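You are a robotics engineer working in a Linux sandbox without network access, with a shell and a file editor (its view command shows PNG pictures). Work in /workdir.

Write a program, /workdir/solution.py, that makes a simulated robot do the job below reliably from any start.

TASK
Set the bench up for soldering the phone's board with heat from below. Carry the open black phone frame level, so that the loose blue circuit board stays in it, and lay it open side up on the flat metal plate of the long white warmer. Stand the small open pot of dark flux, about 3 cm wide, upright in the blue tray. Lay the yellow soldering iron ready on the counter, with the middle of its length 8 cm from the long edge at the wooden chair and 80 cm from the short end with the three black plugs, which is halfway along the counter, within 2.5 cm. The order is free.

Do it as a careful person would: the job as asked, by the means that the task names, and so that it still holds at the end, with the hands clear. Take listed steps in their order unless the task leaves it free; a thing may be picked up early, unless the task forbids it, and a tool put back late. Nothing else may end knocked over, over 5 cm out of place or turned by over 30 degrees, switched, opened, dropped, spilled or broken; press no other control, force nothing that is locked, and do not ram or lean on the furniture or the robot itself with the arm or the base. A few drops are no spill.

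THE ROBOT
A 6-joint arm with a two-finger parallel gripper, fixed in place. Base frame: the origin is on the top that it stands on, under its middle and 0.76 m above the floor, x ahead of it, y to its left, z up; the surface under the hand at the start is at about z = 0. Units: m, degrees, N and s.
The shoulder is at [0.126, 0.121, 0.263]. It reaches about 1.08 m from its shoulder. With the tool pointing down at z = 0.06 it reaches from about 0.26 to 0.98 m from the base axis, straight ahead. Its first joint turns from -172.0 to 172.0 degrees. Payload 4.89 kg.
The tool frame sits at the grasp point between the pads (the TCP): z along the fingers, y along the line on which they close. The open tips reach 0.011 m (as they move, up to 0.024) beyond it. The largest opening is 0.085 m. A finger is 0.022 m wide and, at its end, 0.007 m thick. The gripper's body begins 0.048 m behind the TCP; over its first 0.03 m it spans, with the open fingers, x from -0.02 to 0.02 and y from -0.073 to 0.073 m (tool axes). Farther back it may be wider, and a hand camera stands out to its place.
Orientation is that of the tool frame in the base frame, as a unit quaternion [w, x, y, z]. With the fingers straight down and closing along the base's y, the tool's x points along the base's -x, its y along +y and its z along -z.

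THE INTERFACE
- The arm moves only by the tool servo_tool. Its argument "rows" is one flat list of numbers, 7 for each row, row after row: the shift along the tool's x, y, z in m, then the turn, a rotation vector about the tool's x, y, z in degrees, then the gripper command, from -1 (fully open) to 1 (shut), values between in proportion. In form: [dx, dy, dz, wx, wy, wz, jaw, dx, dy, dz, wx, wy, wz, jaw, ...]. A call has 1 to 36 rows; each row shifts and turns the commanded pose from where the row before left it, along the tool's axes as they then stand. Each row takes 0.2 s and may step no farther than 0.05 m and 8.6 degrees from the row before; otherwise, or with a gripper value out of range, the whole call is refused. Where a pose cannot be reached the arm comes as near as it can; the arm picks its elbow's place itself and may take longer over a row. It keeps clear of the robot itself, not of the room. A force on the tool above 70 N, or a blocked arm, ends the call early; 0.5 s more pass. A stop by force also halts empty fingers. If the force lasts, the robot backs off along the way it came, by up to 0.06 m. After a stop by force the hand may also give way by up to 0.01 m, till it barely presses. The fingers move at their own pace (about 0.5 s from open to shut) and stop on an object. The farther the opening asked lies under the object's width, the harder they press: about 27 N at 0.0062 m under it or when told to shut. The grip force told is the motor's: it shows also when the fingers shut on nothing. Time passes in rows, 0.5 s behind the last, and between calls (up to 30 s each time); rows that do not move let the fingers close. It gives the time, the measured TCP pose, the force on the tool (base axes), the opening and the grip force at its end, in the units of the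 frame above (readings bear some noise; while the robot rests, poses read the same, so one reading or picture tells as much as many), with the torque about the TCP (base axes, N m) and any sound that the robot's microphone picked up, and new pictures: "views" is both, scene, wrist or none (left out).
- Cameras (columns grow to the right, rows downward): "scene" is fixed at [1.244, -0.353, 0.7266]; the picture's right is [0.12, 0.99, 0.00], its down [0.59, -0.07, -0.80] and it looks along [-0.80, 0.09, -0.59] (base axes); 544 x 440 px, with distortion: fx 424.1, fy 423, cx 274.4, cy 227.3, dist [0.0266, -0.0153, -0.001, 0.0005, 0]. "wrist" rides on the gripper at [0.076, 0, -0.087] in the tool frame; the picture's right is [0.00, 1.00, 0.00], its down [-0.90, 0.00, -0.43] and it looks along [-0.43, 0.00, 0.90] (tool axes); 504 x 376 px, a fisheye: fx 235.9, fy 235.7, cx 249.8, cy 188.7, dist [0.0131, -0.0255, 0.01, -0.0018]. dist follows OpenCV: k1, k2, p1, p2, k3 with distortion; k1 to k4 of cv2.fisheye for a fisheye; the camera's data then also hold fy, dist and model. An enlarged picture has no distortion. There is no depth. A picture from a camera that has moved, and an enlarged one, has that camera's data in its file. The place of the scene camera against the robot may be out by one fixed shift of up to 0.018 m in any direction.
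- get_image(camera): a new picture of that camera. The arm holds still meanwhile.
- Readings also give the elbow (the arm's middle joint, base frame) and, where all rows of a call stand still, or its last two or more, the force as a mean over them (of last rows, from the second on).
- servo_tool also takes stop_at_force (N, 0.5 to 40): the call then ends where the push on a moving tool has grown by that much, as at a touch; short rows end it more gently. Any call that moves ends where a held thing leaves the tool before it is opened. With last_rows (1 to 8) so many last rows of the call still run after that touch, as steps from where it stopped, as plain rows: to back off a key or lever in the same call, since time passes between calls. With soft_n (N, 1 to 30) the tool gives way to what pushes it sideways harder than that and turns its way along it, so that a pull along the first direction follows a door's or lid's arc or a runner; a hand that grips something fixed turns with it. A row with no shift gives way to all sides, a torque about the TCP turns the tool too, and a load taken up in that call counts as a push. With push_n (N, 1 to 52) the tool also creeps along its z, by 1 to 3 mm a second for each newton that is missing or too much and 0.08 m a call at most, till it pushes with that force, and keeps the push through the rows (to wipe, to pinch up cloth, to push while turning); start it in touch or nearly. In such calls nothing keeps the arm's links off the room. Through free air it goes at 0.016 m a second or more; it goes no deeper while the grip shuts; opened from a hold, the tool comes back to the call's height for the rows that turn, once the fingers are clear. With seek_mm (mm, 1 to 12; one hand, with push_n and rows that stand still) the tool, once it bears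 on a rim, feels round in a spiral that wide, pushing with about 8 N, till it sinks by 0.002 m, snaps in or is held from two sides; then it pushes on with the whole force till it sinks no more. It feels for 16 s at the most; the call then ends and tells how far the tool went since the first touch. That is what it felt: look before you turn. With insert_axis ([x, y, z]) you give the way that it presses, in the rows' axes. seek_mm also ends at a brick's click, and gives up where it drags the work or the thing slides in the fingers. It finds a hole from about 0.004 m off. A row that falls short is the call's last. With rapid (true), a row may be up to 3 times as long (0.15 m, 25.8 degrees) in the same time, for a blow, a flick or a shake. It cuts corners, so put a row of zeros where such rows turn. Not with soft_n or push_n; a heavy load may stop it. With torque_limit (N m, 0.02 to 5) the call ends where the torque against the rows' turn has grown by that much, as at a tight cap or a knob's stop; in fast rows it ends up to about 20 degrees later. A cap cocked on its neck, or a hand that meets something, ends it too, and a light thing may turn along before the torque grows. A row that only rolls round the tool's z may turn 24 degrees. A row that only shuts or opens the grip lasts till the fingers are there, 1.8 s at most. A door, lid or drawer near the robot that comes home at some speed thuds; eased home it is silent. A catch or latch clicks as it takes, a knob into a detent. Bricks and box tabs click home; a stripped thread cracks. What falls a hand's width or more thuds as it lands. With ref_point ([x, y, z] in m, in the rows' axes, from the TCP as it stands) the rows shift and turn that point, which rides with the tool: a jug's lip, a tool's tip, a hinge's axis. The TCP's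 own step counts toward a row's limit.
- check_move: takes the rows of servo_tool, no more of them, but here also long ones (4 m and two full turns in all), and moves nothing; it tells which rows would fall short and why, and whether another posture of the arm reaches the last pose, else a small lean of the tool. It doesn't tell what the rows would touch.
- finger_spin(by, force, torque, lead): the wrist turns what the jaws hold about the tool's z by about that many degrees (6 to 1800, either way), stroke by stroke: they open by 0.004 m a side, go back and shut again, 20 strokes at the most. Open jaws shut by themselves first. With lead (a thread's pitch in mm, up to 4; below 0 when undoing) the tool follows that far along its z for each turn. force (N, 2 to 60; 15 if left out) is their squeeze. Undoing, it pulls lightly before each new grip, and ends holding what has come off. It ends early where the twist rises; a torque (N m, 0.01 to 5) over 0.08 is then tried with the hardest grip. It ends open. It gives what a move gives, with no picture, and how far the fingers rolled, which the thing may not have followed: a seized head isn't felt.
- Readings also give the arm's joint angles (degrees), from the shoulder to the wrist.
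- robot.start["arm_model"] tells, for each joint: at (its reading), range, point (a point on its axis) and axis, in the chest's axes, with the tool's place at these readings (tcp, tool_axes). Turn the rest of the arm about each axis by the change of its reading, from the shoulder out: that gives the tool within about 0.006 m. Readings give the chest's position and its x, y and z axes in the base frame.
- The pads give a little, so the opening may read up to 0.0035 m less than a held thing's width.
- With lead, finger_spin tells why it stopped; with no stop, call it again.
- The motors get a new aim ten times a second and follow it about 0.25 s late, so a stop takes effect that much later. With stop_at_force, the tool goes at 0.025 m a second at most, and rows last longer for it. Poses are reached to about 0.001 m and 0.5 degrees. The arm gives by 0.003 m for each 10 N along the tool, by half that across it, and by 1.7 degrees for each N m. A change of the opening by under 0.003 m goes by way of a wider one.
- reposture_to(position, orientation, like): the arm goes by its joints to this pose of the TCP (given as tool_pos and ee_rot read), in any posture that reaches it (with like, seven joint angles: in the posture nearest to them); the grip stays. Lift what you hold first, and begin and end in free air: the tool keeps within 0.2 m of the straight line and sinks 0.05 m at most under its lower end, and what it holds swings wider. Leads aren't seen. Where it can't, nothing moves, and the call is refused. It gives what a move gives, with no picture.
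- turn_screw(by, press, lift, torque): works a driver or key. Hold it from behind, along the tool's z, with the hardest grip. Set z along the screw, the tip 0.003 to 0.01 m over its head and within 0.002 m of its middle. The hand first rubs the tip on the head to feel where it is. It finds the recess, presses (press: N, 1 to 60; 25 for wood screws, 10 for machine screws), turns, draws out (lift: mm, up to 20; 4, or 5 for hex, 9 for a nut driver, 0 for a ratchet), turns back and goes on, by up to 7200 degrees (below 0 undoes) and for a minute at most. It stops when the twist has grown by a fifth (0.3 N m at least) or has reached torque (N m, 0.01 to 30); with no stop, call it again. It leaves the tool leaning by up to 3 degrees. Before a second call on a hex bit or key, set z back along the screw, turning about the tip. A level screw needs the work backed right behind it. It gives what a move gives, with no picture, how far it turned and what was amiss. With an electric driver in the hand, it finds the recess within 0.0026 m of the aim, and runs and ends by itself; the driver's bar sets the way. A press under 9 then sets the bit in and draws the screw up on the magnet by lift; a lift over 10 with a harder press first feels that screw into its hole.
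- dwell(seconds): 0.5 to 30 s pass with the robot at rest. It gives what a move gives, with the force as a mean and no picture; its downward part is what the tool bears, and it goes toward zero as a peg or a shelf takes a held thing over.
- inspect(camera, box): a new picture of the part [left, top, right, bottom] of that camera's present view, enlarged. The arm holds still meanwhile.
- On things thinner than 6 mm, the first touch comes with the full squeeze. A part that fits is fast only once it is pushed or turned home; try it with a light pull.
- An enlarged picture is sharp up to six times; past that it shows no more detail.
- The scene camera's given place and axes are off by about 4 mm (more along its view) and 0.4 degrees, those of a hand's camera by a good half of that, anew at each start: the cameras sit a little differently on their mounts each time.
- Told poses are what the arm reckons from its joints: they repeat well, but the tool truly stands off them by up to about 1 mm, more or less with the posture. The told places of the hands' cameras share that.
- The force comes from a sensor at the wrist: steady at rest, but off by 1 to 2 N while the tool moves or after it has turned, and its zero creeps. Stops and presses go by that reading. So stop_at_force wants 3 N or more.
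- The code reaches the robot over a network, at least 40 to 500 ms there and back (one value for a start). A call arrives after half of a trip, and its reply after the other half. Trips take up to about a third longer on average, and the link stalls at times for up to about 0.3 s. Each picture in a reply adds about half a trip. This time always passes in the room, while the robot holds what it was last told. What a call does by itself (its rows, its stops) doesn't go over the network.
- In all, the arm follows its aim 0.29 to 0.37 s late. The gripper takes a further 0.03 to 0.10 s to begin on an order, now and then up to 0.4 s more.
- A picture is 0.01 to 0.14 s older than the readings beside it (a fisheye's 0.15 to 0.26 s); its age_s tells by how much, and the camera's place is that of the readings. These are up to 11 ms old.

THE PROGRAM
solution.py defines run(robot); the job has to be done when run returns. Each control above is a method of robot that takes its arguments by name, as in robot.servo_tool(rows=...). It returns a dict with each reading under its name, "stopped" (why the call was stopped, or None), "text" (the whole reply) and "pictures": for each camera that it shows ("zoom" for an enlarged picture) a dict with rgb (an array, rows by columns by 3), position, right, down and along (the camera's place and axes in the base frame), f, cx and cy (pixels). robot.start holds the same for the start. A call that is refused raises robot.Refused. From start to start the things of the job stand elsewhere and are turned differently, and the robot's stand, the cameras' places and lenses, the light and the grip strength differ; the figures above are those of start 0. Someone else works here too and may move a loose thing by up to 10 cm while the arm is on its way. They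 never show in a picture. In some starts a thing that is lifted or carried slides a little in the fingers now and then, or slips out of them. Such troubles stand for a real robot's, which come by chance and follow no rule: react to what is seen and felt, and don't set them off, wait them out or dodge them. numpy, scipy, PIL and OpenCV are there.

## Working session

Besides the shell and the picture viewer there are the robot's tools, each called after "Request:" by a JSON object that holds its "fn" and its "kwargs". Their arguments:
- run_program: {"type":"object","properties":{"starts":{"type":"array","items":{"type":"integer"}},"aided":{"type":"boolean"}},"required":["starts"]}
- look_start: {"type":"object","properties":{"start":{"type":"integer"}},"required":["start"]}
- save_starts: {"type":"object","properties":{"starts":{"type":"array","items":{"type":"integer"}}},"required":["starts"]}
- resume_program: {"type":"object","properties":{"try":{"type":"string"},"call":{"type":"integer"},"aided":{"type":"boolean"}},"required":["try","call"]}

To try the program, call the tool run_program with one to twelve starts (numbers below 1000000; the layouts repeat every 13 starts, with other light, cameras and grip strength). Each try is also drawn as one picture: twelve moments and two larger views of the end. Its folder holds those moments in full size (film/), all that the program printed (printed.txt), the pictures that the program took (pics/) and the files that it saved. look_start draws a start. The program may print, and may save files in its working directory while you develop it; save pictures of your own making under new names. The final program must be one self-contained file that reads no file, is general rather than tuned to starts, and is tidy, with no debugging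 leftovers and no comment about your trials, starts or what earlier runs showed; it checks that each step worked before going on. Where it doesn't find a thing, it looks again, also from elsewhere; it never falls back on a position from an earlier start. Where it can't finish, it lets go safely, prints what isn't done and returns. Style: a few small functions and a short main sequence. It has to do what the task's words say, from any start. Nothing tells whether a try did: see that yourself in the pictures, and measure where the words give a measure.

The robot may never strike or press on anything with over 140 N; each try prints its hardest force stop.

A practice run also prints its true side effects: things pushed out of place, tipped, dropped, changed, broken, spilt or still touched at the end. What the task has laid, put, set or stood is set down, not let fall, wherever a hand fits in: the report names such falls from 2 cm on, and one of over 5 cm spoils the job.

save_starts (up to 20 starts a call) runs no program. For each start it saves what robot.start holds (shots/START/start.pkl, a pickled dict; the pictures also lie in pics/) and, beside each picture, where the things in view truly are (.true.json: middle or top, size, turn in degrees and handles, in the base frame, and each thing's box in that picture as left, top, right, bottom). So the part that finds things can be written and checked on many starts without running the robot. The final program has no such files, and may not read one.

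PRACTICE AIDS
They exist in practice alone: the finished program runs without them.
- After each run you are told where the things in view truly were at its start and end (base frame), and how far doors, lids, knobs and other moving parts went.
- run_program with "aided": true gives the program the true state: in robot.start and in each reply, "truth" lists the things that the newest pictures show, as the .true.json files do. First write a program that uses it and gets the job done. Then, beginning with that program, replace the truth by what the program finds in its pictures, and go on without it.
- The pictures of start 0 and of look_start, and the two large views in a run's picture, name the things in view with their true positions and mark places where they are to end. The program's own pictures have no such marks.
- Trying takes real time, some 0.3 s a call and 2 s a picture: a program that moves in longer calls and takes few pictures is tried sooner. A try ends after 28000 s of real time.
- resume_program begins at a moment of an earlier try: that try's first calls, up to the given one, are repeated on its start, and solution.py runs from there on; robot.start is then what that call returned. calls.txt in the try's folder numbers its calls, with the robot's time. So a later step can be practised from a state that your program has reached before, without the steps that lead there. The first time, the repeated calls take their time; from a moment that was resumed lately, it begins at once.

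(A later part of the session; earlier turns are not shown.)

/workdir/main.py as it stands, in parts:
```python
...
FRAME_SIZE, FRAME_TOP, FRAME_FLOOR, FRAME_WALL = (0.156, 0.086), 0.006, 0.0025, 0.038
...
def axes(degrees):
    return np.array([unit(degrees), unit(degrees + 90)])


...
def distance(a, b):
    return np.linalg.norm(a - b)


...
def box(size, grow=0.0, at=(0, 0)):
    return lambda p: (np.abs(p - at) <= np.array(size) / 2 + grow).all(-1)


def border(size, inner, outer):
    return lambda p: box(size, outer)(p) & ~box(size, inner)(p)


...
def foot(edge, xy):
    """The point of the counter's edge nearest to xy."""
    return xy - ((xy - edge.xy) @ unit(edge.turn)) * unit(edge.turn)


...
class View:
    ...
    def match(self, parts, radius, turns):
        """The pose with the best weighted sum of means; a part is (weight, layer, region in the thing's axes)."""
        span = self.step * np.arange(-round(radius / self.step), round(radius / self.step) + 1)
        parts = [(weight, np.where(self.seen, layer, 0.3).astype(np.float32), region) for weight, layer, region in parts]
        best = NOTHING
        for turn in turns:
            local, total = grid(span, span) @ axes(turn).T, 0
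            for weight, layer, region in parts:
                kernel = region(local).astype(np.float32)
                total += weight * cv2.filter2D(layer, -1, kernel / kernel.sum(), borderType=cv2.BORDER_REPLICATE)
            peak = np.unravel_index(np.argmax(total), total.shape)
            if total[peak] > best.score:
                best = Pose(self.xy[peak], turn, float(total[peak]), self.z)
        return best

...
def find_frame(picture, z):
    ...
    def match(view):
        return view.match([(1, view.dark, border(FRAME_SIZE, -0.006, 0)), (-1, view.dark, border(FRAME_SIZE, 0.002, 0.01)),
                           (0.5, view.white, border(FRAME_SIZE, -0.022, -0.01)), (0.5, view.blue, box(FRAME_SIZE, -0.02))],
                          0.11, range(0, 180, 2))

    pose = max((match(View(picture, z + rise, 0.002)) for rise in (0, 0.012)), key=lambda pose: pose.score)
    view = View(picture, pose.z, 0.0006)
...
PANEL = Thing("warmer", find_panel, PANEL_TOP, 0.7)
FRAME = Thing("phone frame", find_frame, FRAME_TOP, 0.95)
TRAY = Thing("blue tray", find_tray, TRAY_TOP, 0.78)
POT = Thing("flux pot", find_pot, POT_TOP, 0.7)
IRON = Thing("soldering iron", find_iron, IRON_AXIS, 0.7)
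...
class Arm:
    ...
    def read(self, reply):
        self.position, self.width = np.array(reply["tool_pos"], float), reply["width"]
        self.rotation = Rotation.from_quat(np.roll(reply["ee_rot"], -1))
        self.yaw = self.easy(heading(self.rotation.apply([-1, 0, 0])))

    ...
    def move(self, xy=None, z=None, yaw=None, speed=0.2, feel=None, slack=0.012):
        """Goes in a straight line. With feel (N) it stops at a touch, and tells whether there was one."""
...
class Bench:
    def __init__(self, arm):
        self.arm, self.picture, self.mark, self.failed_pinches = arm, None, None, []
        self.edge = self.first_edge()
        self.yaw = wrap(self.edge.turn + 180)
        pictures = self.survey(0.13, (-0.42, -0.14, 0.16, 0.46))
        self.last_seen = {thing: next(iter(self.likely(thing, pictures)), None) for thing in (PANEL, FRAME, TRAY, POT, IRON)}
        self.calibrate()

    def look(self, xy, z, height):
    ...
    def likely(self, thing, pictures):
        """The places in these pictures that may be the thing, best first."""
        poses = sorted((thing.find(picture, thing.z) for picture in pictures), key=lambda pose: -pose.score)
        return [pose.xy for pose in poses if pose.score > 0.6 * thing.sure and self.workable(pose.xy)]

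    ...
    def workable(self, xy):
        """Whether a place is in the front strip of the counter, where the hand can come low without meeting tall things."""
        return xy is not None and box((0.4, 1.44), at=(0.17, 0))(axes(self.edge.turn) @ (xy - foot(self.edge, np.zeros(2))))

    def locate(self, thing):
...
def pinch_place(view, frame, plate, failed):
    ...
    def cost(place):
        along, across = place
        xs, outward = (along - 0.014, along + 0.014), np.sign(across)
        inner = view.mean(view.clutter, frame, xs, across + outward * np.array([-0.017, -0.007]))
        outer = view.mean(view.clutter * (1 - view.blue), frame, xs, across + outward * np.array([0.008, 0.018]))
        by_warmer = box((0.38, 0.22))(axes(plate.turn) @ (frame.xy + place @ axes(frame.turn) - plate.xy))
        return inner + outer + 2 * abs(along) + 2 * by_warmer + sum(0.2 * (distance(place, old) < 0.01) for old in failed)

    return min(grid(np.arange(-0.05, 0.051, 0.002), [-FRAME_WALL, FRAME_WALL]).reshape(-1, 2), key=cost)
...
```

```bash
cd /workdir && cp main.py main_v2.py && python -m pyflakes main.py 2>&1 | head; for n in $(grep -oE "\b[A-Z][A-Z_]{2,}\b" main.py | sort -u); do c=$(grep -cE "\b$n\b" main.py); [ $c -lt 2 ] && echo "once: $n"; done; awk 'length>120' main.py | wc -l; awk 'length>125' main.py; sed -n '/^class Arm/,/^class Bench/p' main.py
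```

```text
python3.13: No module named pyflakes
once: INTER_LINEAR
once: MORPH_BLACKHAT
once: MORPH_CLOSE
once: MORPH_ELLIPSE
once: MORPH_OPEN
7
class Arm:
    def __init__(self, robot):
        self.robot, self.opening, self.camera_error = robot, OPEN, np.zeros(2)
        self.held, self.trail = 0.0, []
        self.read(robot.start)
        self.target = (self.position[:2], self.position[2], self.yaw)

    def read(self, reply):
        self.position, self.width = np.array(reply["tool_pos"], float), reply["width"]
        self.rotation = Rotation.from_quat(np.roll(reply["ee_rot"], -1))
        self.yaw = self.easy(heading(self.rotation.apply([-1, 0, 0])))

    def send(self, rows, **options):
        """Runs rows with the present opening and tells whether the call was stopped."""
        jaw = 1 - 2 * self.opening / OPEN
        reply = self.robot.servo_tool(rows=[float(value) for row in rows for value in (*row, jaw)], **options)
        self.read(reply)
        parted = "left the tool" in (reply["stopped"] or "")
        if self.held and (parted or self.width < 0.5 * self.held):
            self.held = 0.0
            raise Mishap("it slipped out of the fingers")
        return bool(reply["stopped"]) and not parted

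    def move(self, xy=None, z=None, yaw=None, speed=0.2, feel=None, slack=0.012):
        """Goes in a straight line. With feel (N) it stops at a touch, and tells whether there was one."""
        xy, z, yaw = (old if new is None else new for old, new in zip(self.target, (xy, z, yaw)))
        shift, swing, rotation = np.append(xy, z) - self.position, yaw - self.yaw, self.rotation
        count = int(np.ceil(max(1, np.linalg.norm(shift) / (0.2 * speed), abs(swing) / (4 if self.held else 8))))
        rows = []
        for left in range(count - 1, -1, -1):
            after = Rotation.from_euler("yz", [180, yaw - swing * left / count], degrees=True)
            rows.append([*rotation.inv().apply(shift / count), *(rotation.inv() * after).as_rotvec(degrees=True)])
            rotation = after
        options = {"stop_at_force": feel} if feel else {}
        try:
            stopped = any(self.send(rows[i:i + 36], **options) for i in range(0, count, 36))
        finally:
            self.target = (self.position[:2], self.position[2], self.yaw)
        if stopped and feel:
            return True
        miss = distance(self.position, np.append(xy, z))
        if stopped or miss > slack:
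            raise Mishap("the arm did not get through")
        if miss < 0.012:
            self.target = (xy, z, yaw)
        return False

    def easy(self, yaw, period=360):
        """The equivalent yaw that twists the wrist least from straight ahead of the shoulder."""
        bearing = heading(self.position) - 15
        return bearing + wrap(yaw - bearing, period)

    def grip(self, opening):
        self.opening = opening
        self.send(np.zeros((3, 6)))

    def reach(self, xy, z, yaw, opening):
        """Brings the empty hand down to a place, feeling for anything in the way."""
        self.opening = opening
        self.move(xy, yaw=yaw)
        self.move(z=z + 0.05, speed=0.1)
        if not any(not self.move(xy, z, speed=0.025, feel=4) for _ in range(2)):
            raise Mishap("the fingers met something on the way down")

    def lower(self, z, leeway, speed=0.01):
        """Lowers the hand until it is borne, which has to be about at z, and at most leeway above."""
        xy = self.target[0]
        self.move(xy, min(self.position[2], z + 0.01), speed=0.025, feel=3)
        for _ in range(2):
            if not self.move(xy, z - 0.015, speed=speed, feel=3):
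                break
            if self.position[2] < z + leeway:
                return
        raise Mishap("the hand was not borne at the expected height")

    def take(self, least, most):
        """Shuts the fingers on something whose width has to be in this range."""
        opening = self.opening
        self.grip(0)
        if not least < self.width < most:
            self.grip(opening)
            raise Mishap("the fingers did not get hold of it")
        self.held, self.trail = self.width, [self.target]

    def carry(self, xy=None, z=None, yaw=None, speed=0.1):
        self.move(xy, z, yaw, speed)
        self.trail.append(self.target)

    def release(self, room=0.02):
        """Opens by so much and draws the hand straight up."""
        opening, self.held = self.held + room, 0.0
        self.grip(min(max(opening, self.opening), OPEN))
        if self.position[2] < CLEAR:
            self.move(z=self.position[2] + 0.03, speed=0.04)
            self.move(z=max(self.position[2], CLEAR))

    def let_go(self):
        """Takes what is still held back along its way, sets it down where it came from and clears the hand."""
        for _ in range(3):
            try:
                if self.held:
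                    for waypoint in self.trail[:0:-1]:
                        self.move(*waypoint, speed=0.08)
                    self.move(z=self.trail[0][1] - 0.015, speed=0.01, feel=3)
                self.release(0.007)
                return
            except Mishap:
                self.trail = self.trail[:1]

    def snap(self, xy, z, reach, enlarge=True):
        """A wrist picture of what lies within reach of a place, with the camera's position corrected."""
        picture = self.robot.get_image(camera="wrist")["pictures"]["wrist"]
        if enlarge:
            pixels = project(picture, np.array([[*(xy + reach * unit(turn)), z] for turn in range(0, 360, 15)]))
            size = np.array(picture["rgb"].shape[1::-1])
            part = [*np.clip(pixels.min(0), 0, size - 40), *np.clip(pixels.max(0), 40, size - 1)]
            picture = self.robot.inspect(camera="wrist", box=[int(value) for value in part])["pictures"]["zoom"]
        position = np.array(picture["position"]) - np.append(self.camera_error @ axes(self.yaw), 0)
        return dict(picture, position=position, aim=xy, reach=reach)

    def look(self, xy, z, yaw, height):
        """A picture of a place from that height above it, or from as near as the arm gets."""
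        stand = xy + (CAMERA_BACK - 0.14 * height) * unit(yaw)
        stand *= np.clip(np.linalg.norm(stand), 0.3, 0.87) / np.linalg.norm(stand)
        if not self.held:
            self.opening = OPEN
        self.move(stand, z + height - CAMERA_UP, yaw, 0.1 if self.held else 0.22, slack=np.inf)
        return self.snap(xy, z, 0.55 * height)


# Finding the way round the bench

class Bench:
```

View /workdir/runs/027_start51/film.png

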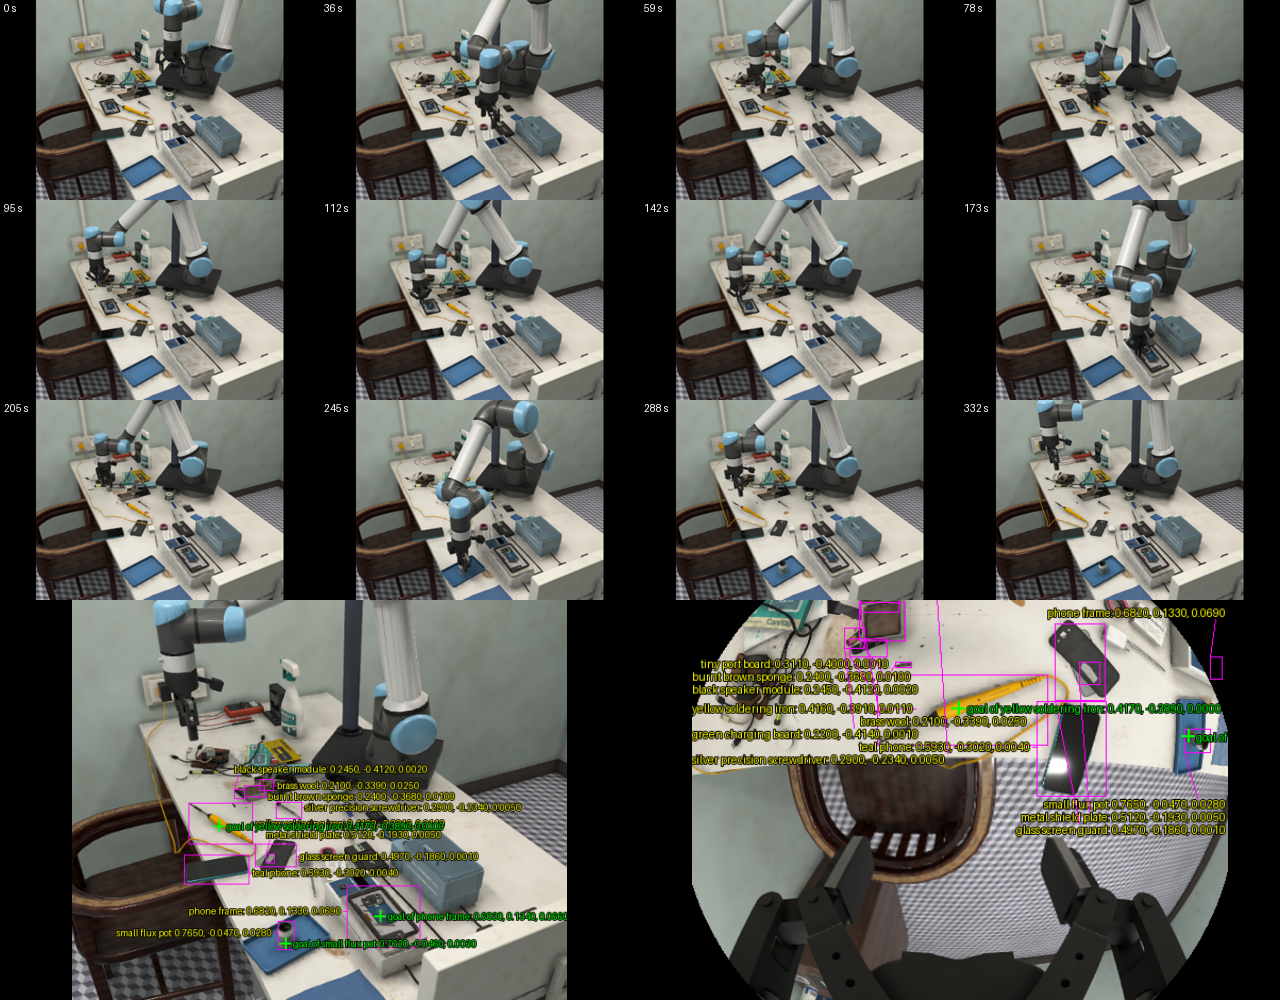

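```bash
cd /workdir && python - <<'E'
s=open('main.py').read()
def rep(a,b):
    global s
    assert s.count(a)==1,(s.count(a),a)
    s=s.replace(a,b)
rep('''        parts = [(weight, np.where(self.seen, layer, 0.3).astype(np.float32), region) for weight, layer, region in parts]
''','''        parts = [(weight, np.where(self.seen, layer, 0.3).astype(np.float32), region)
                 for weight, layer, region in parts]
''')
rep('''        return view.match([(1, view.dark, border(FRAME_SIZE, -0.006, 0)), (-1, view.dark, border(FRAME_SIZE, 0.002, 0.01)),
                           (0.5, view.white, border(FRAME_SIZE, -0.022, -0.01)), (0.5, view.blue, box(FRAME_SIZE, -0.02))],
                          0.11, range(0, 180, 2))
''','''        return view.match([(1, view.dark, border(FRAME_SIZE, -0.006, 0)),
                           (-1, view.dark, border(FRAME_SIZE, 0.002, 0.01)),
                           (0.5, view.white, border(FRAME_SIZE, -0.022, -0.01)),
                           (0.5, view.blue, box(FRAME_SIZE, -0.02))], 0.11, range(0, 180, 2))
''')
rep('''        self.last_seen = {thing: next(iter(self.likely(thing, pictures)), None) for thing in (PANEL, FRAME, TRAY, POT, IRON)}
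''','''        self.last_seen = {thing: next(iter(self.likely(thing, pictures)), None)
                          for thing in (PANEL, FRAME, TRAY, POT, IRON)}
''')
rep('''        """Whether a place is in the front strip of the counter, where the hand can come low without meeting tall things."""
        return xy is not None and box((0.4, 1.44), at=(0.17, 0))(axes(self.edge.turn) @ (xy - foot(self.edge, np.zeros(2))))
''','''        """Whether a place is in the counter's front strip, where the hand can come low without meeting tall things."""
        strip = box((0.4, 1.44), at=(0.17, 0))
        return xy is not None and strip(axes(self.edge.turn) @ (xy - foot(self.edge, np.zeros(2))))
''')
rep('''        return inner + outer + 2 * abs(along) + 2 * by_warmer + sum(0.2 * (distance(place, old) < 0.01) for old in failed)
''','''        failures = sum(distance(place, old) < 0.01 for old in failed)
        return inner + outer + 2 * abs(along) + 2 * by_warmer + 0.2 * failures
''')
rep('''        if not any(not self.move(xy, z, speed=0.025, feel=4) for _ in range(2)):''','''        if all(self.move(xy, z, speed=0.025, feel=4) for _ in range(2)):''')
open('main.py','w').write(s)
E
awk 'length>120' main.py; grep -n "#" main.py; cp main.py solution.py; python -c "import solution"; grep -nE "open\(|pickle|truth|print" solution.py
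```

```text
22:NEAR, FAR = 0.23, 0.44  # heights of the camera above what it looks at
23:CLEAR = 0.15  # height at which the empty hand passes over the things on the bench
33:# Geometry
80:# Seeing
274:# Moving
406:# Finding the way round the bench
499:# The jobs: each looks first, and returns True if its thing is in place; otherwise it moves the thing there
581:    # The frame stays low, over flat things, until it is near the warmer.
637:    # The tip slants toward the edge, so that the tail keeps the cord's bend on the counter.
656:            print(f"Trouble with {name}: {mishap}.")
669:        print(f"Stopping: {trouble}.")
671:    print("Not done: " + "; ".join(undone) + "." if undone else "All done.")
```

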